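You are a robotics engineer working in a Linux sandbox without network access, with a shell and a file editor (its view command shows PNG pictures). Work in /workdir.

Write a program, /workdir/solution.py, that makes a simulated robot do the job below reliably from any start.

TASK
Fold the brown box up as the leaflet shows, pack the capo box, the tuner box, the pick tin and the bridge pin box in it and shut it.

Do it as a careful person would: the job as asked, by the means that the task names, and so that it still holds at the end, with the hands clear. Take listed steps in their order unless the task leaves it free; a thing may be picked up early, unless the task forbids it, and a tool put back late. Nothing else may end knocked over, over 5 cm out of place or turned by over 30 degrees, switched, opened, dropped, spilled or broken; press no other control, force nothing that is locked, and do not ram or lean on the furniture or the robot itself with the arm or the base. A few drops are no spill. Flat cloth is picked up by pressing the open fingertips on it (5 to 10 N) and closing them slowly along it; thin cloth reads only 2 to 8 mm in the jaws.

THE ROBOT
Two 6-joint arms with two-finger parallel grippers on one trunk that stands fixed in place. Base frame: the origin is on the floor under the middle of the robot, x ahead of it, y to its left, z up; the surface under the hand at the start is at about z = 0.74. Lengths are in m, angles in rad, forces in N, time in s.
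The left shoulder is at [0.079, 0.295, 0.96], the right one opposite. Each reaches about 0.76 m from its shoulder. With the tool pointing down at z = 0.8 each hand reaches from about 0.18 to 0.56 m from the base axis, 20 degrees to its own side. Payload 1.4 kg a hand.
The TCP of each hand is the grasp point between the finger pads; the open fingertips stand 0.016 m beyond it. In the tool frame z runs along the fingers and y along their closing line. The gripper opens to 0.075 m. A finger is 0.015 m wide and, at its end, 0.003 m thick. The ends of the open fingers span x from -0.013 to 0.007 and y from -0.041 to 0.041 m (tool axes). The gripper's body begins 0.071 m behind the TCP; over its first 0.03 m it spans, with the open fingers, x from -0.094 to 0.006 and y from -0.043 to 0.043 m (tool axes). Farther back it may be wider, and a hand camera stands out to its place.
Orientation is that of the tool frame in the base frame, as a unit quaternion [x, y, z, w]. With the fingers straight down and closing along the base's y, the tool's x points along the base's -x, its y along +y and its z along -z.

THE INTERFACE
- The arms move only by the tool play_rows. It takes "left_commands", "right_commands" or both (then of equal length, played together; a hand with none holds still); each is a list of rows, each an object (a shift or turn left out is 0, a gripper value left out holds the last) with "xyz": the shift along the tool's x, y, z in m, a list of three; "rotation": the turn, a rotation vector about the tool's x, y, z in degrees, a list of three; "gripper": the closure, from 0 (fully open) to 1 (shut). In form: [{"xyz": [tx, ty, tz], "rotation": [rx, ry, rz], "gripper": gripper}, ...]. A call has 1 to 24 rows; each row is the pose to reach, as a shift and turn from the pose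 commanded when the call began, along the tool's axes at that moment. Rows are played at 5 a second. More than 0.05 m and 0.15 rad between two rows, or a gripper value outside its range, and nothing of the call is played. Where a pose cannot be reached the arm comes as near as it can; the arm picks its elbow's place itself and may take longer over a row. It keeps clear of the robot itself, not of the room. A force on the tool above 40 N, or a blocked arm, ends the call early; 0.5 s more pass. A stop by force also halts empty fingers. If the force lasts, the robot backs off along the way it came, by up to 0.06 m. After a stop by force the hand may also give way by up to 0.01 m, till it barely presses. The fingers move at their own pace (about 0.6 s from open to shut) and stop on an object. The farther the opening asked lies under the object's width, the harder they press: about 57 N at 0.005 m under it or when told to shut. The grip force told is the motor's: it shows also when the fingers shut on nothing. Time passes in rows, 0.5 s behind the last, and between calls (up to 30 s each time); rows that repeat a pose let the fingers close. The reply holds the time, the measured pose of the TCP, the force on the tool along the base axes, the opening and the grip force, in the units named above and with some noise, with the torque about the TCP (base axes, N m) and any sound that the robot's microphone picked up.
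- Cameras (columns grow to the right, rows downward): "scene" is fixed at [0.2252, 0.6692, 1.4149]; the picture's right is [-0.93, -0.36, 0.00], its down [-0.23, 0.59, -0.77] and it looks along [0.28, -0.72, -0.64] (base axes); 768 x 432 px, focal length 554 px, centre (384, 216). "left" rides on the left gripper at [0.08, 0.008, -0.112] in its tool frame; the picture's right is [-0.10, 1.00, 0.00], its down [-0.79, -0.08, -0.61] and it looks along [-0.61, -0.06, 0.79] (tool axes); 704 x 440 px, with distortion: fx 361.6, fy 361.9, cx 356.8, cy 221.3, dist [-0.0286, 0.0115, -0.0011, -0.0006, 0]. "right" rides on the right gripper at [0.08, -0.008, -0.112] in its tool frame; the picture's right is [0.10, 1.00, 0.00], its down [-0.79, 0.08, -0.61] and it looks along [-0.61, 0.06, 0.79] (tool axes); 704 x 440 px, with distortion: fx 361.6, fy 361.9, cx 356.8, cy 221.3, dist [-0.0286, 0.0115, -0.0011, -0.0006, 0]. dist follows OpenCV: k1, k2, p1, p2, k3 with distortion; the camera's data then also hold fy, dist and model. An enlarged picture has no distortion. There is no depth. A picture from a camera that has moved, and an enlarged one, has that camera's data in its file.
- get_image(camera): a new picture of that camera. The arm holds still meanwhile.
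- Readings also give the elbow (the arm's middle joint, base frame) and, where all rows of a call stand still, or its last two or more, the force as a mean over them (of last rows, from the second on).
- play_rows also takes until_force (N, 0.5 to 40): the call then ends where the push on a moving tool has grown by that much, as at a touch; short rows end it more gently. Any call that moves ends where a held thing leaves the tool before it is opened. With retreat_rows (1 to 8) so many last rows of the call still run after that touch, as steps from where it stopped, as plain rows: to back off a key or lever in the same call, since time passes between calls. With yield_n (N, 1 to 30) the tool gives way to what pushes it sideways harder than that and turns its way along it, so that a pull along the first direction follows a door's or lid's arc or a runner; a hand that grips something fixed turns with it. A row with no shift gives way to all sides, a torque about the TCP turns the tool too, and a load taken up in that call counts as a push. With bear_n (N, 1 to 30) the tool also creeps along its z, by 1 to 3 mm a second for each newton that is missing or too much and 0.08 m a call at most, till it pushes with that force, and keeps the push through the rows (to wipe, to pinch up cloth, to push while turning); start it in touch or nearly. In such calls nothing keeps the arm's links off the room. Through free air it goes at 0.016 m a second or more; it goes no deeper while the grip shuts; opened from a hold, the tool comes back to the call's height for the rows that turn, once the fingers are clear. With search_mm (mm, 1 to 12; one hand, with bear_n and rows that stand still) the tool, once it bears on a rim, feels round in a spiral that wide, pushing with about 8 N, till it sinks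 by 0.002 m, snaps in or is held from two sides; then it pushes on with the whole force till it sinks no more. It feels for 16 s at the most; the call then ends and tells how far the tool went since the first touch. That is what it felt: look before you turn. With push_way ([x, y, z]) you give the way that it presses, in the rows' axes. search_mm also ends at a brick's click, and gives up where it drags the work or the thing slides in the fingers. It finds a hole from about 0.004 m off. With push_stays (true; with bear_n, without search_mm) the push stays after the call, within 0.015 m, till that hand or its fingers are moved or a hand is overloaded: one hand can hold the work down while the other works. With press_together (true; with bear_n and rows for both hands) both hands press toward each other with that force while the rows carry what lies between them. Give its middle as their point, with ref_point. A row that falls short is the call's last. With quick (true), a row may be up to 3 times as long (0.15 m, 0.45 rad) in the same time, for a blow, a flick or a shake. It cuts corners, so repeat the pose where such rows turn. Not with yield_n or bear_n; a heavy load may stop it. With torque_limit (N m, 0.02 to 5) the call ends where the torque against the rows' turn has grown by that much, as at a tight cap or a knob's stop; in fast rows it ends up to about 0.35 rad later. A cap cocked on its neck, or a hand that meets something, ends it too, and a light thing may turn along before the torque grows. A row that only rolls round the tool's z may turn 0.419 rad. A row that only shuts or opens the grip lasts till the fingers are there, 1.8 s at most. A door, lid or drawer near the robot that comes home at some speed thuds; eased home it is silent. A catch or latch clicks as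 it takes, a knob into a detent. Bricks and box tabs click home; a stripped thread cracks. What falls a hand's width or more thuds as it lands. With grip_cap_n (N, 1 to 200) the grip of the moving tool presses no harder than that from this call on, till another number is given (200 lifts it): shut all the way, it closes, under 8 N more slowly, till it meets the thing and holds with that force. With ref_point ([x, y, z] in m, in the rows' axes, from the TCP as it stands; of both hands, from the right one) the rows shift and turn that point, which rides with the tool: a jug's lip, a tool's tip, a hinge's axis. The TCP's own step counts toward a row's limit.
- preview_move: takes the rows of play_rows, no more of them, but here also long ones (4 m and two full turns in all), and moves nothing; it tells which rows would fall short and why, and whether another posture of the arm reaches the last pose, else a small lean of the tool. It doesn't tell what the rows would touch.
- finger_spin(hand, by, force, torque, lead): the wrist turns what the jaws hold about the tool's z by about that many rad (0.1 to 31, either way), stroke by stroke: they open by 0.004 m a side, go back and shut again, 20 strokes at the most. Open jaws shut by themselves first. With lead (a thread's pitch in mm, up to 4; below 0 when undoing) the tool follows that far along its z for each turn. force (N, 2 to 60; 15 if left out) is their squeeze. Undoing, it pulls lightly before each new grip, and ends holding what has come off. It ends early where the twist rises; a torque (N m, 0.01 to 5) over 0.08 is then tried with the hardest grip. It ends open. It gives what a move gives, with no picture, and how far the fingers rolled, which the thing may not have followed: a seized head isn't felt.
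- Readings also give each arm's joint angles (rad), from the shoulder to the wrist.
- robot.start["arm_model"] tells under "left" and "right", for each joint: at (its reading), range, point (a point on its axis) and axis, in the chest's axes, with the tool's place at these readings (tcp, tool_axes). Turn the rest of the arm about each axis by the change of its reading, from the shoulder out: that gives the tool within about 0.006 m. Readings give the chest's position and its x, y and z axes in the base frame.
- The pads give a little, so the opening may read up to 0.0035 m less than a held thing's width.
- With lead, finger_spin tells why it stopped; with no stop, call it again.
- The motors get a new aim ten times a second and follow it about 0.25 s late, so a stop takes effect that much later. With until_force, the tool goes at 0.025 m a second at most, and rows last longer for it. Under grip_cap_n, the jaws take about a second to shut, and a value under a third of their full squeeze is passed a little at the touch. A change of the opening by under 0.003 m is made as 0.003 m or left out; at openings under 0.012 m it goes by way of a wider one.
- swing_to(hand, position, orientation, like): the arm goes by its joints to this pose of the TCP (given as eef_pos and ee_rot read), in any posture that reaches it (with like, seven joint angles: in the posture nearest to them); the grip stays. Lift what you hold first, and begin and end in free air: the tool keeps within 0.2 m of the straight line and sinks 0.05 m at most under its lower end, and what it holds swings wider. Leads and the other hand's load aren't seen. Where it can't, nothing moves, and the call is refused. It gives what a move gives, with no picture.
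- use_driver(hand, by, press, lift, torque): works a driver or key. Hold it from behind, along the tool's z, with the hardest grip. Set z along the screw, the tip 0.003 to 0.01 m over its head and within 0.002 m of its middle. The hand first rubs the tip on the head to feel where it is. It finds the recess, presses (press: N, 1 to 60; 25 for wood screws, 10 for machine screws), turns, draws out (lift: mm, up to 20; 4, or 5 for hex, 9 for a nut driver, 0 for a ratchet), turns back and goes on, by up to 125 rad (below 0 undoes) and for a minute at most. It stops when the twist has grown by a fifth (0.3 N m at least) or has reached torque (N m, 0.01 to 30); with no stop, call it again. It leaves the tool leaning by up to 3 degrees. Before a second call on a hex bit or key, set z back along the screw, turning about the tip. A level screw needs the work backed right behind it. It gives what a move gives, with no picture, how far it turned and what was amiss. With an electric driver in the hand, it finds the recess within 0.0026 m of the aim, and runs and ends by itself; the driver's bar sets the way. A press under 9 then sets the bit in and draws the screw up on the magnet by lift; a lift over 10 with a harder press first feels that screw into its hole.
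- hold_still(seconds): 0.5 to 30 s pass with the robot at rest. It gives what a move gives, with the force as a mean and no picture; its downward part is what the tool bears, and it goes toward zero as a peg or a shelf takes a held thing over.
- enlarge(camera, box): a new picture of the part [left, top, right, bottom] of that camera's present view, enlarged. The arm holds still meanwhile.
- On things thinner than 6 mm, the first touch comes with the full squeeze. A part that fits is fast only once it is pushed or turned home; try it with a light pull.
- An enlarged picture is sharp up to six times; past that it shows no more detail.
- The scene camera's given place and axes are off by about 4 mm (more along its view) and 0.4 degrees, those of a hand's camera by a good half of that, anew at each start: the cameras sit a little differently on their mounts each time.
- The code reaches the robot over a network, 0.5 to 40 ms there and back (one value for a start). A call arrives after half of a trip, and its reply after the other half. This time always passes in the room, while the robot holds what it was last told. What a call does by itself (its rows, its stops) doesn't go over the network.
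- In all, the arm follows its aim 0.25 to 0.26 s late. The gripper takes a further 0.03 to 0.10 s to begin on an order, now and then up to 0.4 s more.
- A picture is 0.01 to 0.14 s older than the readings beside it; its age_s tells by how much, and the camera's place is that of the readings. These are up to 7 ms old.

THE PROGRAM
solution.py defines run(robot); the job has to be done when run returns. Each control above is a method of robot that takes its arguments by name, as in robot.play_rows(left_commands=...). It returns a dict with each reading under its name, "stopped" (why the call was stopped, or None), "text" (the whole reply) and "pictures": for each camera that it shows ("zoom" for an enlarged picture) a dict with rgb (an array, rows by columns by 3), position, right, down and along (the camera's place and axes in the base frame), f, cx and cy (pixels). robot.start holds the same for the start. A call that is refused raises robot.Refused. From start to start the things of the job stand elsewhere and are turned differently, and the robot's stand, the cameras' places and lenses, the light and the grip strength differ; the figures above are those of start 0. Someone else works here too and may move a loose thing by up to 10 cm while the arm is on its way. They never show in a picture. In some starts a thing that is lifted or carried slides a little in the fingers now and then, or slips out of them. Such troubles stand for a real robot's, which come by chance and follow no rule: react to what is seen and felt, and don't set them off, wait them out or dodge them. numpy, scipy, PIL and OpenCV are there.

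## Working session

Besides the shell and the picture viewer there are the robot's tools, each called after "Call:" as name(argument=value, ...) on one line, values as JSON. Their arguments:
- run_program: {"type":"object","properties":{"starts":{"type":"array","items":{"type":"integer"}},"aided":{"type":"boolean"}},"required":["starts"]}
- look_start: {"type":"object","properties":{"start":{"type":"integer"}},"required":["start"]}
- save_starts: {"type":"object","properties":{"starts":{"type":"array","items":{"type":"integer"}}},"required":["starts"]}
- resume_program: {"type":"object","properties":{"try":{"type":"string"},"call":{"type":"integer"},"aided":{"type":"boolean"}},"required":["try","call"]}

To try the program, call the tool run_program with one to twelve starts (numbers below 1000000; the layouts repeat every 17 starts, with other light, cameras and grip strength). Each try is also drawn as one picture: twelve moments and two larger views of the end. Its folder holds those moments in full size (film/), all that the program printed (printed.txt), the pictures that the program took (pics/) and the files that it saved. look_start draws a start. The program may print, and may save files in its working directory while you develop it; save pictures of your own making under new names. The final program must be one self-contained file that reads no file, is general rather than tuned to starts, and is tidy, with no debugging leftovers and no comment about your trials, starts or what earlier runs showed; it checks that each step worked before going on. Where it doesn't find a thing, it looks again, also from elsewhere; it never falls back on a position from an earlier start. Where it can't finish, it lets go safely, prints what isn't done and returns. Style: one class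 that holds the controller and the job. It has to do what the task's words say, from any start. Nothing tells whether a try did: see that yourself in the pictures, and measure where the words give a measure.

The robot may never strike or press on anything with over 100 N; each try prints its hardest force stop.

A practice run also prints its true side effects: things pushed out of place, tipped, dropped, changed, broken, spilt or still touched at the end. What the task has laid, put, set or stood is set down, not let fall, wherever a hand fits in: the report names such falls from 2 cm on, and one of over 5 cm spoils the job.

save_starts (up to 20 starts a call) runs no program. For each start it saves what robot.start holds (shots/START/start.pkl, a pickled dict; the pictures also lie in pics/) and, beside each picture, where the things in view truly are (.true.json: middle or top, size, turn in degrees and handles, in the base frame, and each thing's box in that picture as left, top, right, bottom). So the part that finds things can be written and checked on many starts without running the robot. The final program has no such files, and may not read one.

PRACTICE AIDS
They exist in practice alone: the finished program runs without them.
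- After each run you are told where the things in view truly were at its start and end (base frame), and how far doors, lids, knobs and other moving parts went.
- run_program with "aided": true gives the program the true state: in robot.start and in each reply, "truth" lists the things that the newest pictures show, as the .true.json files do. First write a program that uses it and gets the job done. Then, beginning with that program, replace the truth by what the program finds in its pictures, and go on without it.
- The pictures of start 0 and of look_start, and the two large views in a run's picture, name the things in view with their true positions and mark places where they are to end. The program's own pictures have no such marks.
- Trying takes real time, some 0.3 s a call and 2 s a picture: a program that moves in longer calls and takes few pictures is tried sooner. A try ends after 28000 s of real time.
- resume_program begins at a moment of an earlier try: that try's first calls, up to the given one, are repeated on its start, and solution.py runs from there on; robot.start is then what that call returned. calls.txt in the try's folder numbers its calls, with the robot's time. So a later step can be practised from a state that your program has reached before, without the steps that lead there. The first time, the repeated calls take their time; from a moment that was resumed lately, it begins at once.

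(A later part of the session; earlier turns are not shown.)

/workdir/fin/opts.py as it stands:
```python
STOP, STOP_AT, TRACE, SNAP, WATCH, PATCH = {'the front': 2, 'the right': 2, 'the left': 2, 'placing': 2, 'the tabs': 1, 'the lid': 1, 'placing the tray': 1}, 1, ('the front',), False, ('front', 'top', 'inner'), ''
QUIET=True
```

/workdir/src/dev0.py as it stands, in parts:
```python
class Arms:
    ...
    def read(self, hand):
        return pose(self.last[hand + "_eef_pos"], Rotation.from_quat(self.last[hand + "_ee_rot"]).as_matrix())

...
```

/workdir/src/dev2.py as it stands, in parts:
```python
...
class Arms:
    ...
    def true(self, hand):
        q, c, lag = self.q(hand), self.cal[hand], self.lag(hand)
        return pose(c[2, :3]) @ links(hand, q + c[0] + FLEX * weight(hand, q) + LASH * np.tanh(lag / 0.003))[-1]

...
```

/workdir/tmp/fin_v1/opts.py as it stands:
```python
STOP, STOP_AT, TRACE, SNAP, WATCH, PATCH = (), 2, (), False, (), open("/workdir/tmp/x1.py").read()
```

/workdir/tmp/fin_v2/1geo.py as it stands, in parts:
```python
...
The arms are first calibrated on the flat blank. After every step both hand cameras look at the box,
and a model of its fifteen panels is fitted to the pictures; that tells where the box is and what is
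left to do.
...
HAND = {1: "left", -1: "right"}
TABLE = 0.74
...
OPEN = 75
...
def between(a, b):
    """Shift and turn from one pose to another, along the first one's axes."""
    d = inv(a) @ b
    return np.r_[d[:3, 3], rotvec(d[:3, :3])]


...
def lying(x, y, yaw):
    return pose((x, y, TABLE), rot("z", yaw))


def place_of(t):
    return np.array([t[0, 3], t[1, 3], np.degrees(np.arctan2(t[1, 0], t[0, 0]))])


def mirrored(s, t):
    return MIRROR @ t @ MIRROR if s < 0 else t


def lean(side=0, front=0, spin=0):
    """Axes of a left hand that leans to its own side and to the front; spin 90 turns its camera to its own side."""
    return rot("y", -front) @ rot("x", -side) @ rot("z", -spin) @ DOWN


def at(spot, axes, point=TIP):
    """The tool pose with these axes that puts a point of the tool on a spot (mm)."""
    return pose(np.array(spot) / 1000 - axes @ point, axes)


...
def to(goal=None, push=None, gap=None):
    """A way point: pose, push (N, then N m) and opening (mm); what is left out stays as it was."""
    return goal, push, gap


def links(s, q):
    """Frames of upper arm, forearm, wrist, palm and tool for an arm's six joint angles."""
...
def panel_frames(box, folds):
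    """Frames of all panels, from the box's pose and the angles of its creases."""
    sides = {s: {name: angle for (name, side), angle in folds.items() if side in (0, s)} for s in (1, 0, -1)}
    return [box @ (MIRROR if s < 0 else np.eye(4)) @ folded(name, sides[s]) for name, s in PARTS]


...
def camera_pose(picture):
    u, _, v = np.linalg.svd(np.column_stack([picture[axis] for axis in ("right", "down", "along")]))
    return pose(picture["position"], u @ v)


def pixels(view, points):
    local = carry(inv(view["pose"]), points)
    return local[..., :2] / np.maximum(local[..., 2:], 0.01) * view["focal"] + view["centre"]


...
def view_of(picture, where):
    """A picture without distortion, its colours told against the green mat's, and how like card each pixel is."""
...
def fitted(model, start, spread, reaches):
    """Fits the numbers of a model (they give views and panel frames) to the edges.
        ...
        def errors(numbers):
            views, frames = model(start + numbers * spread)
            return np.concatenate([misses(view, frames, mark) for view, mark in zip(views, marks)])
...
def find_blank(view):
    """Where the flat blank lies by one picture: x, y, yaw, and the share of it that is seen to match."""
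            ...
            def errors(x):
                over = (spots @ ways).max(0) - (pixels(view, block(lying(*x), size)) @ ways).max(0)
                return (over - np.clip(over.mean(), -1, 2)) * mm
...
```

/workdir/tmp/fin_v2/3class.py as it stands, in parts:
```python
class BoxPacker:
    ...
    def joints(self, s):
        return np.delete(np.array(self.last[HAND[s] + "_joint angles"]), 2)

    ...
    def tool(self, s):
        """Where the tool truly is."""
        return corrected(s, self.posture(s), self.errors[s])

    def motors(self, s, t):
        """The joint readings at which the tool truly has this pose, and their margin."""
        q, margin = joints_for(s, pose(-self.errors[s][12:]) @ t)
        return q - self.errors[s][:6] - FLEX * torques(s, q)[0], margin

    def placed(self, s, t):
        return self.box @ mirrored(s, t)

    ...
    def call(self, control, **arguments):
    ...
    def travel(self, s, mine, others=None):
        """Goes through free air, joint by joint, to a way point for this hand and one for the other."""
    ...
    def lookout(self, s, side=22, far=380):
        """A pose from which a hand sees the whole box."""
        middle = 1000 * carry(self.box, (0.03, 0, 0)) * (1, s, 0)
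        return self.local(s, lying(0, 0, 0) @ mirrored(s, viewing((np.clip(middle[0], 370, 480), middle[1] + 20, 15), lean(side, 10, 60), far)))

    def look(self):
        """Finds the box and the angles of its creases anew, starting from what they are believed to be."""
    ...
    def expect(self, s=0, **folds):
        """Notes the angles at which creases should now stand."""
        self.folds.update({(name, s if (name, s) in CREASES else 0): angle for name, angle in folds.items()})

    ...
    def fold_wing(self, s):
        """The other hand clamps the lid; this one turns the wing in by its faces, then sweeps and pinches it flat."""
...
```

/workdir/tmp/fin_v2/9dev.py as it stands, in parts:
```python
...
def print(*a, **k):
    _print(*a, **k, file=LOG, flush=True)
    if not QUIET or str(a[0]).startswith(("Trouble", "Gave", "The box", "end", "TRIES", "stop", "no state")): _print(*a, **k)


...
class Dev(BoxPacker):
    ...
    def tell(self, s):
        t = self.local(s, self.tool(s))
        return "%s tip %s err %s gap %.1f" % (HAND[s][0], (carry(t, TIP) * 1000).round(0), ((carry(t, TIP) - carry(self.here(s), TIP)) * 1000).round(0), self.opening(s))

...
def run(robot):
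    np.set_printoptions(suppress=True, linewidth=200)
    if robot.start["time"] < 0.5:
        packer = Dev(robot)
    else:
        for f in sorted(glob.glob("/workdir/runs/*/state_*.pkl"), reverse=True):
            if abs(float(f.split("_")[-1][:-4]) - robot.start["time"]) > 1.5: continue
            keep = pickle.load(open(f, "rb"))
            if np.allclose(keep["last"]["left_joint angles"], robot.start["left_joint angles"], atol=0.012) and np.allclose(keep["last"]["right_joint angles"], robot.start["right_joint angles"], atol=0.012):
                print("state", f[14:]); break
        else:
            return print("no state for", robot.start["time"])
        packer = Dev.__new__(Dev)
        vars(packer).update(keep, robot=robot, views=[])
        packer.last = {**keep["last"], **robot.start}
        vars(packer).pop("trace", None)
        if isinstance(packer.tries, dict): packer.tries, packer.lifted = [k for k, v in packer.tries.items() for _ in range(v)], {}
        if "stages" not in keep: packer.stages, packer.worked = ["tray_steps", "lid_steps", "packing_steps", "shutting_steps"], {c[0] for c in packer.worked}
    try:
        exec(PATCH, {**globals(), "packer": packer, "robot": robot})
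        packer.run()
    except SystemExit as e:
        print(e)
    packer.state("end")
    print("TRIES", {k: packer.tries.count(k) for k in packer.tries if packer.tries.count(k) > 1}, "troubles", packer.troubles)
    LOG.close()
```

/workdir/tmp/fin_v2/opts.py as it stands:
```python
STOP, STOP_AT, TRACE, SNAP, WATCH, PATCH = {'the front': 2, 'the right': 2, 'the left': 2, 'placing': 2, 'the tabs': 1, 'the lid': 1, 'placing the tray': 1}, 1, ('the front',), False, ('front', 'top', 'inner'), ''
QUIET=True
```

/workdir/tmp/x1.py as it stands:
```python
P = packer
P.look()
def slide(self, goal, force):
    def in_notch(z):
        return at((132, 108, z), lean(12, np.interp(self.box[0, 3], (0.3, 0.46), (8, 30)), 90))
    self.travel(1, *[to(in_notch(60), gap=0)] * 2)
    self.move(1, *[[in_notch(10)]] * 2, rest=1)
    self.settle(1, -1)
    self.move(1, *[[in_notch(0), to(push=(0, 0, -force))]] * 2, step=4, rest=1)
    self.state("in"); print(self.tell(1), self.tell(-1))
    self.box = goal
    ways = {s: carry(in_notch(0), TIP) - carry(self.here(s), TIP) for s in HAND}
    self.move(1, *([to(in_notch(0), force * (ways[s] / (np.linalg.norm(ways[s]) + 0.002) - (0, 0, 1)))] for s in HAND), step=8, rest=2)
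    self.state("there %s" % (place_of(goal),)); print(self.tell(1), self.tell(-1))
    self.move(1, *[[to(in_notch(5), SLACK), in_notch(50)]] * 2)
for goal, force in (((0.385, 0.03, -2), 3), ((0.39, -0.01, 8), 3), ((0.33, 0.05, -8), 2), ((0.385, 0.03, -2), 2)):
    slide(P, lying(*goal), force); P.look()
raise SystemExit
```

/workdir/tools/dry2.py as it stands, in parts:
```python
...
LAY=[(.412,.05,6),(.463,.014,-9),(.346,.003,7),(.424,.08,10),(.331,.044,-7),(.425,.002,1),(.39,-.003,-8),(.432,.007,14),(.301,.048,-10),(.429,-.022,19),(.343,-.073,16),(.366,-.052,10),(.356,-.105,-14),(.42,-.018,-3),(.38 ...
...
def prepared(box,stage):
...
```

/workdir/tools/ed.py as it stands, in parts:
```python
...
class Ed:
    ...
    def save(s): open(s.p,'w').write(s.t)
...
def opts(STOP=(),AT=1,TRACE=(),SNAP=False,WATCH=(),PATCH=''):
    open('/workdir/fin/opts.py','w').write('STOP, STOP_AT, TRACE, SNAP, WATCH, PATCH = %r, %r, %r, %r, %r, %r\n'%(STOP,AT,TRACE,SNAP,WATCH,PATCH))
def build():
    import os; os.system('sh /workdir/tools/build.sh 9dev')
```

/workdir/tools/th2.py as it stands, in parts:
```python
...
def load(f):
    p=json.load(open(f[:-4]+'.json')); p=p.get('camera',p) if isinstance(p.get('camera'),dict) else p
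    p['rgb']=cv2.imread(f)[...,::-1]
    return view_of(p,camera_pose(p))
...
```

```bash
cd /workdir; cat > tmp/e1.py <<'EOF'
import sys; sys.path.insert(0,'/workdir/tools'); from ed import *
PATCH='''
def show(tag):
    r=packer.last
    print("stop",tag,(1000*links(1,packer.joints(1))[-1][:3,3]).round(1), r["stopped"], [l for l in r["text"].split("\\n") if "short" in l or "command" in l])
packer.box=lying(0,0,0)
packer.travel(1, to(at((260,250,60), lean(0,0,0)),gap=0))
show("start")
def rows(L): 
    packer.call("play_rows", left_commands=[{"xyz":x} for x in L])
# tool x = -base x
rows([[0.04,0,0],[0.08,0,0],[0.12,0,0],[0.08,0,0],[0.04,0,0],[0,0,0],[0,0,0]]); show("in and out")
rows([[0,0,0]]*3); show("zero")
rows([[0.04,0,0],[0.08,0,0],[0.12,0,0],[0.12,0,0]]); show("in")
rows([[0,0,0]]*3); show("zero")
rows([[-0.04,0,0],[-0.08,0,0],[-0.12,0,0],[-0.12,0,0]]); show("out")
for y in (100,200,250,300,350,400):
  for z in (15,):
    lim=None
    for x in range(260,100,-4):
        t=at((x,y,z), lean(0,0,90)); t=lying(0,0,0)@t
        d=between(links(1,packer.joints(1))[-1],t)
        r=robot.preview_move(left_commands=[{"xyz":d[:3].tolist(),"rotation":np.degrees(d[3:]).tolist()}])
        if "short" in r["text"]: lim=(x,r["text"][:150]); break
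    print("stop",y,z,lim)
raise SystemExit("stop")
'''
opts(PATCH=PATCH); open('/workdir/fin/opts.py','a').write('QUIET=True\n'); build()
EOF
python3 tmp/e1.py
```

```text
(no output)
```

Call:
resume_program(try="093_start12", call=323, aided=true)

```text
start 12: the program ran to its end; ended at 586 s after 101 calls; force stops 0; side effects: none; picture: runs/099_start12/film.png
truly, at the start (base frame, m): brown box middle [0.356, -0.105, 0.741], turned -104.0 degrees; capo box middle [0.281, 0.127, 0.749], turned 48.0 degrees; brown box inside top [0.357, -0.106, 0.743], turned -104.0 degrees; tuner box middle [0.546, -0.325, 0.749], turned -154.0 degrees; pick tin middle [0.37, 0.141, 0.748], turned 20.0 degrees; bridge pin box middle [0.361, -0.372, 0.748], turned -145.0 degrees; brown box left front ear middle [0.292, 0.024, 0.741], turned to -0.0 degrees (shut 90.0, open 0.0); brown box right side middle [0.328, -0.211, 0.741], turned to 0.0 degrees (shut 90.0, open 0.0); brown box right front ear middle [0.237, -0.187, 0.741], turned to -0.0 degrees (shut 90.0, open 0.0); brown box wall top middle [0.242, -0.076, 0.741], turned to -0.0 degrees (shut 90.0, open 0.0); brown box front wall middle [0.267, -0.082, 0.741], turned to -0.0 degrees (shut 90.0, open 0.0); brown box left side middle [0.383, 0.0, 0.741], turned to 0.0 degrees (shut 90.0, open 0.0); brown box inner wall middle [0.217, -0.07, 0.741], turned to 0.0 degrees (shut 90.0, open 0.0); brown box right back ear middle [0.417, -0.234, 0.741], turned to 0.0 degrees (shut 90.0, open 0.0); power lead middle [0.302, -0.462, 0.743]; brown box left back ear middle [0.471, -0.023, 0.741], turned to 0.0 degrees (shut 90.0, open 0.0)
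truly, at the end (base frame, m): brown box middle [0.385, -0.027, 0.741], turned -93.0 degrees; capo box middle [0.255, 0.054, 0.749], turned 48.0 degrees; brown box inside top [0.387, -0.027, 0.743], turned -93.0 degrees; tuner box middle [0.546, -0.325, 0.749], turned -154.0 degrees; pick tin middle [0.37, 0.141, 0.748], turned 20.0 degrees; bridge pin box middle [0.361, -0.372, 0.748], turned -145.0 degrees; care case middle [0.337, 0.417, 0.756], turned -90.0 degrees; fret brush middle [0.492, 0.267, 0.76], turned -6.0 degrees; brown box right lid wing middle [0.473, -0.113, 0.837], turned to 89.5 degrees (shut 90.0, open 0.0); wax pot middle [0.487, 0.357, 0.765], turned -90.0 degrees; brown box left side middle [0.389, 0.06, 0.764], turned to 89.1 degrees (shut 90.0, open 0.0); brown box right side middle [0.381, -0.113, 0.764], turned to 89.6 degrees (shut 90.0, open 0.0); brown box lid flap middle [0.484, -0.031, 0.91], turned to 50.4 degrees (shut 90.0, open 0.0); brown box right front ear middle [0.317, -0.081, 0.764], turned to 89.6 degrees (shut 90.0, open 0.0); brown box left front ear middle [0.322, 0.035, 0.764], turned to 89.6 degrees (shut 90.0, open 0.0); brown box wall top middle [0.319, -0.023, 0.787], turned to 84.1 degrees (shut 90.0, open 0.0)
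truly, parts that move: brown box left front ear turns from 90 (shut) to 0 (open) degrees: -0 at the start, -78 to 164.3 on the way, 89.6 at the end; brown box right side turns from 90 (shut) to 0 (open) degrees: 0 at the start, 0 to 160.7 on the way, 89.6 at the end; brown box right front ear turns from 90 (shut) to 0 (open) degrees: -0 at the start, -78.1 to 161.3 on the way, 89.6 at the end; brown box wall top turns from 90 (shut) to 0 (open) degrees: -0 at the start, -0.8 to 85.4 on the way, 84.1 at the end; brown box front wall turns from 90 (shut) to 0 (open) degrees: -0 at the start, -5.1 to 90.7 on the way, 89.4 at the end; brown box left side turns from 90 (shut) to 0 (open) degrees: 0 at the start, 0 to 160.7 on the way, 89.1 at the end; brown box inner wall turns from 90 (shut) to 0 (open) degrees: 0 at the start, -1.2 to 130.9 on the way, 94.9 at the end; brown box right back ear turns from 90 (shut) to 0 (open) degrees: 0 at the start, -78.1 to 168.3 on the way, 86 at the end
stop start [270.1 243.7 819. ] None []
stop in and out [217.  248.8 813.8] None ["left hand out of reach, approached as far as the arm can: row 2 (row 2: the arm would meet the robot's body; short by 0.029 m and 0.0 rad)"]
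stop zero [216.9 248.3 813.2] None []
stop in [216.9 248.3 813.2] None ["left hand out of reach, approached as far as the arm can: row 1 (row 1: the arm would meet the robot's body; short by 0.039 m and 0.0 rad)"]
stop zero [216.1 248.6 812.9] None []
stop out [337.5 244.2 818.7] None []
stop 100 15 (204, "left hand would fall short: row 1 (row 1: the arm would meet the robot's body; short by 0.003 m and 0.017 rad; no clear posture reaches the last pose ")
stop 200 15 (200, "left hand would fall short: row 1 (row 1: the arm would meet the robot's body; short by 0.005 m and 0.052 rad; no clear posture reaches the last pose ")
stop 250 15 (200, "left hand would fall short: row 1 (row 1: the arm would meet the robot's body; short by 0.004 m and 0.052 rad; no clear posture reaches the last pose ")
stop 300 15 (200, "left hand would fall short: row 1 (row 1: the arm would meet the robot's body; short by 0.005 m and 0.052 rad; no clear posture reaches the last pose ")
stop 350 15 (200, "left hand would fall short: row 1 (row 1: the arm would meet the robot's body; short by 0.005 m and 0.035 rad; no clear posture reaches the last pose ")
stop 400 15 (200, "left hand would fall short: row 1 (row 1: the arm would meet the robot's body; short by 0.006 m and 0.035 rad; no clear posture reaches the last pose ")
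stop
end c329 t=582 box 385 -27 z741 yaw -3 tilt 0 Rwing=90 Lside=89 Rside=90 tuck=50 Rfear=90 Lfear=90 top=84
TRIES {'the right wing': 2} troubles ('the right wing', 'packing the capo box')
```

```bash
cd /workdir; grep -n -B6 -A6 "other arm" runs/093_start12/log.txt | cut -c1-200; cat > tools/dry3.py <<'EOF'
# dry run from a saved state, with the true commands (aim): least clearance per line
import sys, pickle, glob, numpy as np
sys.path.insert(0,'/workdir/tools')
from dry2 import *
class Dry3(Dry):
    def __init__(s,keep=None,box=None):
        super().__init__(box or (0.38,0,0)); s.lines={}
        if keep:
            for k in ('box','folds','errors','things','clicks','table_edge'): setattr(s,k,keep[k])
            for h in HAND: s.goal[h]=s.placed(h,s.lookout(h)); s.now[h]=s.goal[h]
    aim=BoxPacker.aim
    def note(s,k,v,*info):
        super().note(k,v,*info)
        if k in('arms','plate'): s.lines[k,s.line]=min(v,s.lines.get((k,s.line),9))
    def tight(s,arms=0.02,plate=0.006): return ' '.join('%s@%s=%.0f'%(k,l,1000*v) for (k,l),v in s.lines.items() if v<dict(arms=arms,plate=plate)[k])
def state(run,call): return pickle.load(open(glob.glob('/workdir/runs/%s/state_%d_*.pkl'%(run,call))[0],'rb'))
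if __name__=='__main__':
    d=Dry3(state(sys.argv[1],int(sys.argv[2]))); getattr(d,sys.argv[3])(int(sys.argv[4])); print(d.tight())
EOF
ls runs/093_start12 | grep state_2
```

```text
26-  look[194] t=380 box 388 -35 -2 off -2 9 1 top=95(76) inner=93(103) back=36 lid=52
27-== the left wing +1
28-   >> call 217 t=409.1 stopped: stopped in row 3 (left hand): the held thing left the tool; the commanded pose is now the measured one
29-   >> call 219 t=411.7 stopped: stopped in row 3 (left hand): the held thing left the tool; the commanded pose is now the measured one
30-  look[223] t=421 box 395 -28 -2 off -1 9 1 top=96(76) inner=93(103) back=45 lid=46 Lwing=96(89)
31-== the right wing -1
32:   >> call 238 t=437.1 right hand out of reach, approached as far as the arm can: row 15 (row 15: the arm would meet the other arm; short by 0.002 m and 0.052 rad)
33-Trouble with the right wing: a pose was out of reach
34:   >> call 240 t=439.4 left hand out of reach, approached as far as the arm can: row 1 (row 1: the arm would meet the other arm; short by 0.007 m and 0.017 rad)
35-  look[246] t=454 box 397 -6 -3 off -1 9 2 top=96(76) inner=93(103) back=46 lid=47 Lwing=97(89) Rwing=35(60)
36-== the right wing -1
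37-  look[275] t=493 box 400 -14 -3 off -1 9 1 top=96(76) back=46 lid=47 Lwing=97(88) Rwing=92(90)
38-== the tuck +1
39-  look[287] t=516 box 403 -14 -3 off -1 9 2 top=97(74) inner=92(105) back=41 lid=47 tuck=51
40-== squaring the front wall -1
state_223_418.50.pkl
state_246_451.70.pkl
state_275_490.70.pkl
state_287_513.20.pkl
state_299_534.00.pkl
```

```bash
cd /workdir; cat > tmp/d4.py <<'EOF'
import sys; sys.path.insert(0,'/workdir/tools')
from dry3 import *
np.set_printoptions(suppress=True,precision=3)
k=state('093_start12',246); k['box']=lying(.395,-.028,-2); k['folds']['wing',-1]=0; k['folds']['back',0]=45;k['folds']['lid',0]=46
d=Dry3(k); d.fold_wing(-1); print(d.tight())
k['box']=lying(.397,-.006,-3)
d=Dry3(k); d.fold_wing(-1); print(d.tight())
k=state('093_start10',421); d=Dry3(k)
d.travel(-1, to(at((0, 30, 135), lean(0, 8, 90)), gap=OPEN)); print(d.tight(0.05))
E=[state('093_start%d'%n,int(sorted(glob.glob('runs/093_start%d/state_*'%n))[0].split('_')[-2]))['errors'] for n in (3,4,5,7,9,10,12,15)]
pickle.dump(E,open('tmp/errors.pkl','wb'))
rng=np.random.default_rng(0)
for op in STAGE:
  worst={}
  for e in E:
    for s in HAND:
        box=(rng.uniform(.385,.41),rng.uniform(-.04,.04),rng.uniform(-4,4)) if STAGE[op]<5 or op=='latch' else (rng.uniform(.376,.40),rng.uniform(-.03,.03),rng.uniform(-3,3))
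        p=prepared(box,STAGE[op]); d=Dry3(dict(box=p.box,folds=p.folds,errors=e,things={},clicks=p.clicks,table_edge=0))
        if op=='wing2': d.expect(-s,wing=92)
        getattr(d,dict(first='fold_side',second='fold_side',wing1='fold_wing',wing2='fold_wing').get(op,op))(s); d.look()
        for key,v in d.lines.items(): worst.setdefault(key,[]).append(v)
  print(op,' '.join('%s@%s=%.0f/%.0f'%(k,l,1000*min(v),1000*np.median(v)) for (k,l),v in worst.items() if min(v)<dict(arms=.016,plate=.004)[k]))
EOF
time python3 tmp/d4.py
```

```text
arms@fold_wing:1159=10 arms@fold_wing:1164=-7
arms@fold_wing:1164=-9
arms@<module>:9=6
first 
second 
fold_ears arms@fold_ears:994=5/20 arms@fold_ears:996=15/29
crease_ends arms@crease_ends:1039=12/27 arms@crease_ends:1042=11/25
roll_front plate@roll_front:1054=4/9 arms@roll_front:1063=14/27 arms@press_tabs:1075=-3/12 arms@press_tabs:1077=-3/12 arms@press_tabs:1080=11/24 arms@press_tabs:1082=8/23 arms@press_tabs:1085=-9/9 arms@press_tabs:1086=-16/4 arms@look:52=12/28
latch arms@latch:1068=-16/0 arms@latch:1069=-8/8 arms@press_tabs:1075=-0/17 arms@press_tabs:1077=-6/9 arms@press_tabs:1080=12/25 arms@press_tabs:1085=-4/8 arms@press_tabs:1086=-15/4 arms@look:52=11/28
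raise_lid 
wing1 arms@fold_wing:1164=-7/4
wing2 arms@fold_wing:1159=10/24 arms@fold_wing:1164=-21/-10
fold_tuck 
shut arms@shut:1209=5/12
real	0m44.116s
user	0m42.385s
sys	0m0.203s
```

```bash
cd /workdir; cat > tmp/e1.py <<'EOF'
import sys; sys.path.insert(0,'/workdir/tools'); from ed import *
PATCH='''
def lg(self):
    print("stop", self.last["right_force"], self.last["left_force"], self.tell(-1), self.tool(-1)[:3,3], self.joints(-1))
    self.robot.enlarge(camera="scene", box=[300,0,700,225]); self.robot.get_image(camera="left"); self.robot.get_image(camera="right")
    raise SystemExit("stop")
type(packer).let_go=lg
'''
opts(PATCH=PATCH); open('/workdir/fin/opts.py','a').write('QUIET=True\n'); build()
EOF
python3 tmp/e1.py
```

```text
(no output)
```

Call:
resume_program(try="093_start10", call=421, aided=true)

```text
start 10: the program ran to its end; ended at 723 s after 31 calls; force stops 0; side effects: none; picture: runs/100_start10/film.png
truly, at the start (base frame, m): brown box middle [0.343, -0.073, 0.741], turned -74.0 degrees; capo box middle [0.481, 0.219, 0.749], turned 140.0 degrees; brown box inside top [0.344, -0.073, 0.743], turned -74.0 degrees; tuner box middle [0.532, -0.276, 0.749], turned -126.0 degrees; pick tin middle [0.328, 0.165, 0.748], turned 83.0 degrees; bridge pin box middle [0.356, -0.279, 0.748], turned 49.0 degrees; brown box right front ear middle [0.282, -0.204, 0.741], turned to -0.0 degrees (shut 90.0, open 0.0); brown box front wall middle [0.255, -0.098, 0.741], turned to -0.0 degrees (shut 90.0, open 0.0); brown box right side middle [0.373, -0.178, 0.741], turned to 0.0 degrees (shut 90.0, open 0.0); brown box wall top middle [0.23, -0.106, 0.741], turned to -0.0 degrees (shut 90.0, open 0.0); brown box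 inner wall middle [0.205, -0.113, 0.741], turned to 0.0 degrees (shut 90.0, open 0.0); brown box left side middle [0.313, 0.032, 0.741], turned to 0.0 degrees (shut 90.0, open 0.0); brown box left back ear middle [0.401, 0.056, 0.741], turned to 0.0 degrees (shut 90.0, open 0.0); brown box right back ear middle [0.46, -0.153, 0.741], turned to 0.0 degrees (shut 90.0, open 0.0); brown box left front ear middle [0.222, 0.006, 0.741], turned to -0.0 degrees (shut 90.0, open 0.0); brown box back wall middle [0.431, -0.048, 0.741], turned to -0.0 degrees (shut 90.0, open 0.0)
truly, at the end (base frame, m): brown box middle [0.399, 0.025, 0.741], turned -86.0 degrees; brown box left lid wing middle [0.399, 0.108, 0.767], turned to 88.9 degrees (shut 90.0, open 0.0); brown box left side middle [0.393, 0.112, 0.764], turned to 89.7 degrees (shut 90.0, open 0.0); brown box right lid wing middle [0.41, -0.057, 0.767], turned to 87.8 degrees (shut 90.0, open 0.0); brown box right side middle [0.405, -0.061, 0.764], turned to 89.5 degrees (shut 90.0, open 0.0); brown box left front ear middle [0.33, 0.079, 0.764], turned to 89.6 degrees (shut 90.0, open 0.0); brown box right front ear middle [0.337, -0.037, 0.764], turned to 89.6 degrees (shut 90.0, open 0.0); brown box wall top middle [0.333, 0.021, 0.787], turned to 82.6 degrees (shut 90.0, open 0.0); brown box lid middle [0.406, 0.026, 0.784], turned to 94.7 degrees (shut 90.0, open 0.0); brown box inner wall middle [0.337, 0.021, 0.765], turned to 96.4 degrees (shut 90.0, open 0.0); brown box lid flap middle [0.342, 0.022, 0.764], turned to 85.0 degrees (shut 90.0, open 0.0); brown box front wall middle [0.33, 0.021, 0.764], turned to 89.4 degrees (shut 90.0, open 0.0); fret brush middle [0.442, 0.317, 0.76], turned -6.0 degrees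; brown box back wall middle [0.469, 0.03, 0.764], turned to 87.3 degrees (shut 90.0, open 0.0); graphite bottle middle [0.512, 0.297, 0.769], turned -90.0 degrees; fretboard oil bottle middle [0.512, 0.357, 0.779], turned -90.0 degrees
truly, parts that move: brown box right front ear turns from 90 (shut) to 0 (open) degrees: -0 at the start, -71.3 to 161 on the way, 89.6 at the end; brown box front wall turns from 90 (shut) to 0 (open) degrees: -0 at the start, -3.4 to 90.7 on the way, 89.4 at the end; brown box right side turns from 90 (shut) to 0 (open) degrees: 0 at the start, 0 to 159.2 on the way, 89.5 at the end; brown box wall top turns from 90 (shut) to 0 (open) degrees: -0 at the start, -1 to 84.2 on the way, 82.6 at the end; brown box inner wall turns from 90 (shut) to 0 (open) degrees: 0 at the start, -1.2 to 127.7 on the way, 96.4 at the end; brown box left side turns from 90 (shut) to 0 (open) degrees: 0 at the start, 0 to 159.5 on the way, 89.7 at the end; brown box left back ear turns from 90 (shut) to 0 (open) degrees: 0 at the start, -73.7 to 169.5 on the way, 89.4 at the end; brown box right back ear turns from 90 (shut) to 0 (open) degrees: 0 at the start, -71.2 to 168.7 on the way, 89.5 at the end
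The box is folded, packed and shut.
end c452 t=723 box 399 25 z741 yaw 4 tilt 0 Lwing=89 Lside=90 Rwing=88 Rside=90 Lfear=90 Rfear=90 top=83 Lbear=89 lid=95 inner=96
TRIES {'drawing the blank out': 3, 'placing the box': 2} troubles ('packing the bridge pin box',)
```

```bash
cd /workdir; python3 - <<'EOF'
import sys; sys.path.insert(0,'/workdir/tools'); from ed import *
D.sub('''            return print("no state for", robot.start["time"])''','''            for camera in ("left", "right", "scene"): robot.get_image(camera=camera)
            robot.enlarge(camera="scene", box=[250, 0, 650, 225])
            return print("no state for", robot.start["text"][:1500])''')
opts(); open('/workdir/fin/opts.py','a').write('QUIET=True\n'); build()
EOF
```

```text
(no output)
```

Call:
resume_program(try="093_start10", call=425)

```text
start 10: the program crashed; ended at 689 s after 0 calls; force stops 1, the hardest at 40 N; side effects: none; picture: runs/101_start10/film.png
truly, at the start (base frame, m): brown box middle [0.343, -0.073, 0.741], turned -74.0 degrees; capo box middle [0.481, 0.219, 0.749], turned 140.0 degrees; brown box inside top [0.344, -0.073, 0.743], turned -74.0 degrees; tuner box middle [0.532, -0.276, 0.749], turned -126.0 degrees; pick tin middle [0.328, 0.165, 0.748], turned 83.0 degrees; bridge pin box middle [0.356, -0.279, 0.748], turned 49.0 degrees; brown box right front ear middle [0.282, -0.204, 0.741], turned to -0.0 degrees (shut 90.0, open 0.0); brown box front wall middle [0.255, -0.098, 0.741], turned to -0.0 degrees (shut 90.0, open 0.0); brown box right side middle [0.373, -0.178, 0.741], turned to 0.0 degrees (shut 90.0, open 0.0); brown box wall top middle [0.23, -0.106, 0.741], turned to -0.0 degrees (shut 90.0, open 0.0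); brown box inner wall middle [0.205, -0.113, 0.741], turned to 0.0 degrees (shut 90.0, open 0.0); brown box left side middle [0.313, 0.032, 0.741], turned to 0.0 degrees (shut 90.0, open 0.0); brown box left back ear middle [0.401, 0.056, 0.741], turned to 0.0 degrees (shut 90.0, open 0.0); brown box right back ear middle [0.46, -0.153, 0.741], turned to 0.0 degrees (shut 90.0, open 0.0); brown box left front ear middle [0.222, 0.006, 0.741], turned to -0.0 degrees (shut 90.0, open 0.0); brown box back wall middle [0.431, -0.048, 0.741], turned to -0.0 degrees (shut 90.0, open 0.0)
truly, at the end (base frame, m): brown box middle [0.403, 0.018, 0.741], turned -89.0 degrees; capo box middle [0.373, 0.053, 0.752], turned 91.0 degrees; brown box inside top [0.405, 0.018, 0.743], turned -89.0 degrees; tuner box middle [0.426, -0.021, 0.752], turned -89.0 degrees; pick tin middle [0.421, 0.062, 0.751], turned 91.0 degrees; bridge pin box middle [0.376, -0.031, 0.751], turned 91.0 degrees; brown box wall top middle [0.337, 0.017, 0.787], turned to 83.3 degrees (shut 90.0, open 0.0); brown box front wall middle [0.334, 0.017, 0.764], turned to 89.4 degrees (shut 90.0, open 0.0); brown box inner wall middle [0.341, 0.017, 0.765], turned to 95.7 degrees (shut 90.0, open 0.0); brown box right lid wing middle [0.513, -0.062, 0.834], turned to 88.0 degrees (shut 90.0, open 0.0); brown box left front ear middle [0.336, 0.075, 0.764], turned to 89.6 degrees (shut 90.0, open 0.0); brown box right back ear middle [0.472, -0.042, 0.764], turned to 85.9 degrees (shut 90.0, open 0.0); brown box right side middle [0.404, -0.068, 0.764], turned to 89.0 degrees (shut 90.0, open 0.0); brown box left side middle [0.401, 0.105, 0.764], turned to 89.8 degrees (shut 90.0, open 0.0); brown box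 lid middle [0.527, 0.021, 0.827], turned to 44.1 degrees (shut 90.0, open 0.0); brown box back wall middle [0.491, 0.02, 0.753], turned to 31.3 degrees (shut 90.0, open 0.0)
truly, parts that move: brown box right front ear turns from 90 (shut) to 0 (open) degrees: -0 at the start, -0 to 89.6 on the way, 89.6 at the end; brown box front wall turns from 90 (shut) to 0 (open) degrees: -0 at the start, -0 to 89.4 on the way, 89.4 at the end; brown box right side turns from 90 (shut) to 0 (open) degrees: 0 at the start, 0 to 89 on the way, 89 at the end; brown box wall top turns from 90 (shut) to 0 (open) degrees: -0 at the start, -0 to 83.3 on the way, 83.3 at the end; brown box inner wall turns from 90 (shut) to 0 (open) degrees: 0 at the start, 0 to 95.7 on the way, 95.7 at the end; brown box left side turns from 90 (shut) to 0 (open) degrees: 0 at the start, 0 to 89.8 on the way, 89.8 at the end; brown box left back ear turns from 90 (shut) to 0 (open) degrees: 0 at the start, 0 to 86.6 on the way, 86.6 at the end; brown box right back ear turns from 90 (shut) to 0 (open) degrees: 0 at the start, 0 to 85.9 on the way, 85.9 at the end
Traceback (most recent call last):
  File "solution.py", line 1578, in run
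    if abs(float(f.split("_")[-1][:-4]) - robot.start["time"]) > 1.5: continue
           ~~~~~^^^^^^^^^^^^^^^^^^^^^^^
ValueError: could not convert string to float: 'a'
```

```bash
cd /workdir; sed -i 's#/workdir/runs/\*/state_\*.pkl#/workdir/runs/*/state_[0-9]*_*.pkl#' fin/9dev.py; python3 -c "
from PIL import Image
im=Image.open('runs/101_start10/film.png'); w,h=im.size; im.crop((0,h-400,w,h)).save('tmp/v.png')"; python3 - <<'EOF'
import re
t=open('/workdir/runs/093_start10/log.txt').read()
print(re.findall(r'look\[4[0-9]+\].*',t))
EOF
```

```text
['look[43] t=75 box 321 -70 17 off -22 3 1 ', 'look[421] t=686 box 381 21 2 off -22 3 1 top=105(83) Rwing=98(88)', 'look[432] t=705 box 381 21 2 off -22 3 1 top=106(83) back=31 lid=45 tuck=48 Lwing=90 Rwing=101(88)', 'look[443] t=724 box 381 21 2 off -22 3 1 top=107(83) back=32 lid=45 tuck=48 Lwing=91 Rwing=104(88)', 'look[455] t=745 box 383 23 2 off -22 3 1 top=108(83) back=36 lid=46 tuck=49 Lwing=90 Rwing=105(88)', 'look[481] t=780 box 380 25 1 off -22 4 1 top=108(82) back=89 lid=91(94) tuck=88 Lwing=89 Rwing=103(88)']
```

View /workdir/tmp/v.png

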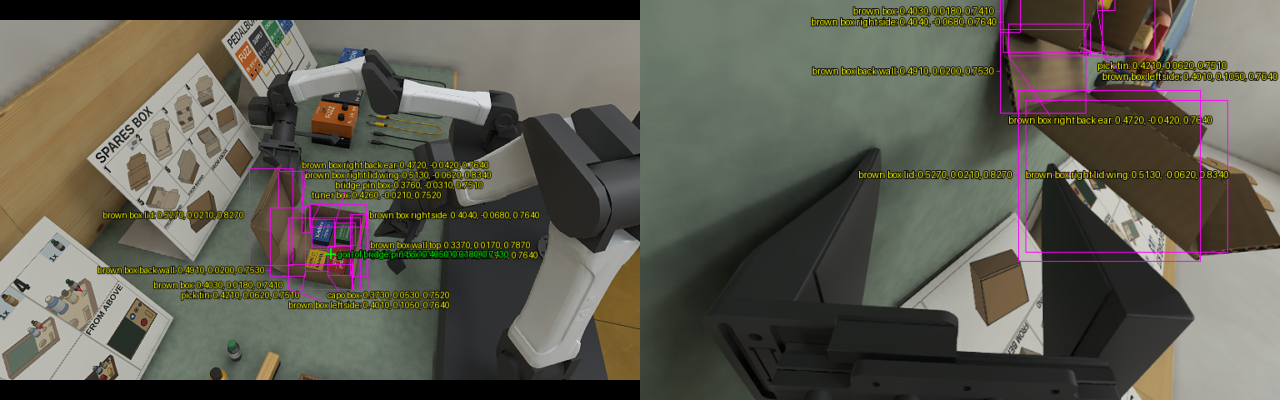

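```bash
cd /workdir; python3 - <<'EOF'
import json,glob,pickle,numpy as np,sys
sys.path.insert(0,'tools')
from dry2 import *
names=set()
ims=[]
for k in range(17):
    for f in glob.glob('shots/%d/pics/*.true.json'%k):
        j=json.load(open(f)); L=j if isinstance(j,list) else j.get('things',j)
        names|={t['name'] for t in L}
    st=pickle.load(open('shots/%d/start.pkl'%k,'rb')); p=st['pictures']['scene']
    v=dict(pose=camera_pose(p),focal=np.array([p['f']]*2),centre=np.array([p['cx'],p['cy']]))
    x,y=np.meshgrid(np.arange(0.85,0.1,-0.003),np.arange(0.5,-0.45,-0.003),indexing='ij')
    px=pixels(v,np.dstack([x,y,np.full_like(x,TABLE)])).astype(np.float32)
    im=cv2.remap(np.asarray(p['rgb']),px[...,0],px[...,1],cv2.INTER_LINEAR)
    for X in (0.2,0.6,0.7): cv2.line(im,(0,int((0.85-X)/0.003)),(400,int((0.85-X)/0.003)),(255,0,0),1)
    cv2.putText(im,'%d %.3f'%(k,LAY[k][0]),(5,20),0,0.6,(255,255,0),2)
    ims.append(im)
ims+=[ims[0]*0]*3
cv2.imwrite('tmp/v.png',np.vstack([np.hstack(ims[i:i+5]) for i in range(0,20,5)])[...,::-1])
print(sorted(n for n in names if 'brown' not in n))
EOF
```

```text
['bridge pin box', 'capo box', 'care case', 'fret brush', 'orange duster', 'patch lead', 'patch plug', 'pick tin', 'power lead', 'power plug', 'string cleaner bottle', 'tuner box', 'wax pot']
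```

View /workdir/tmp/v.png

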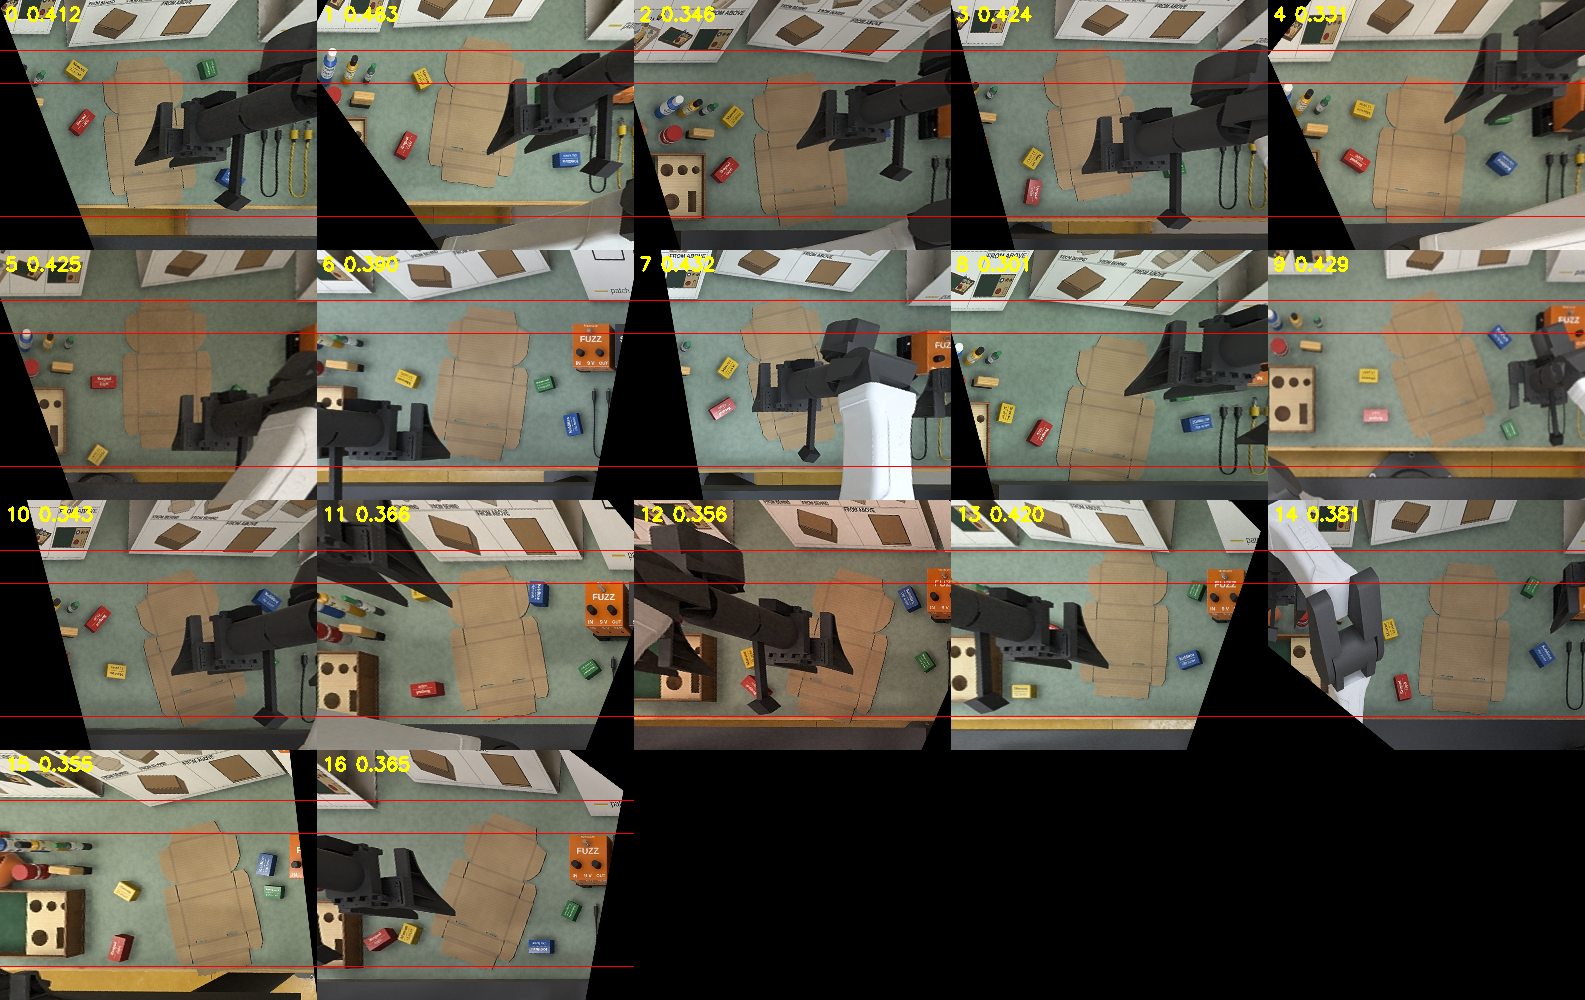

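```bash
cd /workdir; python3 -c "
import sys; sys.path.insert(0,'/workdir/tools'); from ed import *
build()"
```

```text
(no output)
```

Call:
resume_program(try="093_start10", call=425)

```text
start 10: the program ran to its end; ended at 689 s after 4 calls; force stops 1, the hardest at 40 N; side effects: none; picture: runs/102_start10/film.png
truly, at the start (base frame, m): brown box middle [0.343, -0.073, 0.741], turned -74.0 degrees; capo box middle [0.481, 0.219, 0.749], turned 140.0 degrees; brown box inside top [0.344, -0.073, 0.743], turned -74.0 degrees; tuner box middle [0.532, -0.276, 0.749], turned -126.0 degrees; pick tin middle [0.328, 0.165, 0.748], turned 83.0 degrees; bridge pin box middle [0.356, -0.279, 0.748], turned 49.0 degrees; brown box right front ear middle [0.282, -0.204, 0.741], turned to -0.0 degrees (shut 90.0, open 0.0); brown box front wall middle [0.255, -0.098, 0.741], turned to -0.0 degrees (shut 90.0, open 0.0); brown box right side middle [0.373, -0.178, 0.741], turned to 0.0 degrees (shut 90.0, open 0.0); brown box wall top middle [0.23, -0.106, 0.741], turned to -0.0 degrees (shut 90.0, open 0.0); brown box inner wall middle [0.205, -0.113, 0.741], turned to 0.0 degrees (shut 90.0, open 0.0); brown box left side middle [0.313, 0.032, 0.741], turned to 0.0 degrees (shut 90.0, open 0.0); brown box left back ear middle [0.401, 0.056, 0.741], turned to 0.0 degrees (shut 90.0, open 0.0); brown box right back ear middle [0.46, -0.153, 0.741], turned to 0.0 degrees (shut 90.0, open 0.0); brown box left front ear middle [0.222, 0.006, 0.741], turned to -0.0 degrees (shut 90.0, open 0.0); brown box back wall middle [0.431, -0.048, 0.741], turned to -0.0 degrees (shut 90.0, open 0.0)
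truly, at the end (base frame, m): brown box middle [0.403, 0.018, 0.741], turned -89.0 degrees; capo box middle [0.373, 0.053, 0.752], turned 91.0 degrees; brown box inside top [0.405, 0.018, 0.743], turned -89.0 degrees; tuner box middle [0.426, -0.021, 0.752], turned -89.0 degrees; pick tin middle [0.421, 0.062, 0.751], turned 91.0 degrees; bridge pin box middle [0.376, -0.031, 0.751], turned 91.0 degrees; brown box wall top middle [0.337, 0.017, 0.787], turned to 83.3 degrees (shut 90.0, open 0.0); brown box front wall middle [0.334, 0.017, 0.764], turned to 89.4 degrees (shut 90.0, open 0.0); brown box inner wall middle [0.341, 0.017, 0.765], turned to 95.7 degrees (shut 90.0, open 0.0); brown box right lid wing middle [0.513, -0.062, 0.834], turned to 88.0 degrees (shut 90.0, open 0.0); brown box right back ear middle [0.472, -0.042, 0.764], turned to 85.9 degrees (shut 90.0, open 0.0); brown box right side middle [0.404, -0.068, 0.764], turned to 89.0 degrees (shut 90.0, open 0.0); brown box left side middle [0.401, 0.105, 0.764], turned to 89.8 degrees (shut 90.0, open 0.0); brown box lid middle [0.527, 0.021, 0.827], turned to 44.1 degrees (shut 90.0, open 0.0); brown box back wall middle [0.491, 0.02, 0.753], turned to 31.3 degrees (shut 90.0, open 0.0); brown box left back ear middle [0.469, 0.081, 0.764], turned to 86.6 degrees (shut 90.0, open 0.0)
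truly, parts that move: brown box right front ear turns from 90 (shut) to 0 (open) degrees: -0 at the start, -0 to 89.6 on the way, 89.6 at the end; brown box front wall turns from 90 (shut) to 0 (open) degrees: -0 at the start, -0 to 89.4 on the way, 89.4 at the end; brown box right side turns from 90 (shut) to 0 (open) degrees: 0 at the start, 0 to 89 on the way, 89 at the end; brown box wall top turns from 90 (shut) to 0 (open) degrees: -0 at the start, -0 to 83.3 on the way, 83.3 at the end; brown box inner wall turns from 90 (shut) to 0 (open) degrees: 0 at the start, 0 to 95.7 on the way, 95.7 at the end; brown box left side turns from 90 (shut) to 0 (open) degrees: 0 at the start, 0 to 89.8 on the way, 89.8 at the end; brown box left back ear turns from 90 (shut) to 0 (open) degrees: 0 at the start, 0 to 86.6 on the way, 86.6 at the end; brown box right back ear turns from 90 (shut) to 0 (open) degrees: 0 at the start, 0 to 85.9 on the way, 85.9 at the end
no state for time: 689.2
left_eef_pos: [0.2858, 0.0067, 0.8633]
left_ee_rot: [0.693, 0.621, 0.062, 0.362]
left_force: [-0.2, 2.1, -1.5]
left_torque: [-0.04, -0.01, 0.04]
left_finger_gap: 0.0
left_gripper_force: 0.0
left_joint angles: [1.121, 0.126, 0.0, 2.398, -0.082, 1.873, -0.67]
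left_elbow: [0.0829, 0.2521, 1.222]
right_eef_pos: [0.5355, -0.1376, 0.7885]
right_ee_rot: [-0.107, 0.883, 0.457, 0.031]
right_force: [7.9, -1.1, -0.9]
right_torque: [0.06, 0.1, -0.04]
right_finger_gap: 0.0747
right_gripper_force: 0.1
right_joint angles: [0.065, 1.356, 0.0, 0.656, 1.11, 0.62, -0.166]
right_elbow: [0.3368, -0.282, 1.0161]
left joints allow a turn about the tool's z of: [1.396, -2.793]
right joints allow a turn about the tool's z of: [2.269, -1.92]
chest position: [0.0001, -0.0, 0.9599]
chest axes: [[1.0, 0.0, 0.0], [0.0, 1.0, 0.0], [0.0, 0.0, 1.0]]
stops so far: 1, the hardest at 40 N
stopped in row 12 (right hand): the force on the tool passed its limit at 40 N (the readings are from after the stop); the commanded pose is now the measured one
```

```bash
cd /workdir; cat > tmp/d5.py <<'EOF'
import sys; sys.path.insert(0,'/workdir/tools')
from dry3 import *
np.set_printoptions(suppress=True,precision=1,linewidth=200)
E=pickle.load(open('tmp/errors.pkl','rb'))
for n,e in zip((3,4,5,7,9,10,12,15),E):
    p=pickle.load(open('shots/%d/start.pkl'%n,'rb'))['pictures']['scene']
    v=view_of(p,camera_pose(p)); b=np.array(find_blank(v)[:3])
    x,_,(f,so)=fitted(lambda m:([v],panel_frames(lying(*m),{})),b,np.array([.01,.01,3]),(6,4,2))
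    k=state('093_start%d'%n,min(int(f.split('_')[-2]) for f in glob.glob('runs/093_start%d/state_*'%n)))
    off=[]
    for s in HAND:
        t=lying(0,0,0)@mirrored(s,at((380,50,20),lean(20,5,45))); d=Dry3(k); q=d.motors(s,t)[0]
        off.append(1000*(links(s,q)[-1][:3,3]-t[:3,3]))
    print(n,'scene',(x-LAY[n])*(1000,1000,1),'hands',(place_of(k['box'])-LAY[n])*(1000,1000,1),'reading-model L,R',*off)
EOF
python3 tmp/d5.py
```

```text
3 scene [ 2.2 -7.8 -0.1] hands [-7.8  2.6  1. ] reading-model L,R [  7.1 -10.    5. ] [ 3.2 -3.1  4. ]
4 scene [9.4 6.5 0.8] hands [-1.3 -2.6 -0.2] reading-model L,R [2.9 3.1 1.4] [-0.4  5.3  4. ]
5 scene [5.5 1.5 0.4] hands [ 1.7 -2.2 -0. ] reading-model L,R [-1.7  2.5  0.8] [-1.7  2.9  1.6]
7 scene [-4.   8.2  0.1] hands [-4.1  2.1  0.3] reading-model L,R [ 4.1 -5.7  4.1] [ 4.  -0.5  2.4]
9 scene [15.7  0.7 -0.5] hands [-5.9 -3.3 -0.6] reading-model L,R [3.1 2.1 3.9] [2.2 6.5 4.6]
10 scene [10.5 -5.8 -0.1] hands [-21.    2.7   0.5] reading-model L,R [ 21.2 -18.3  10.7] [18.   8.2  6.8]
12 scene [ 5.1 -7.  -0.8] hands [-0.1  8.1  0.9] reading-model L,R [  2.9 -14.2   5.2] [  3.2 -10.6   1. ]
15 scene [-1.3 -9.3 -0.4] hands [-5.  -4.4 -0.3] reading-model L,R [2.7 4.2 1.9] [1.2 9.8 3. ]
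```

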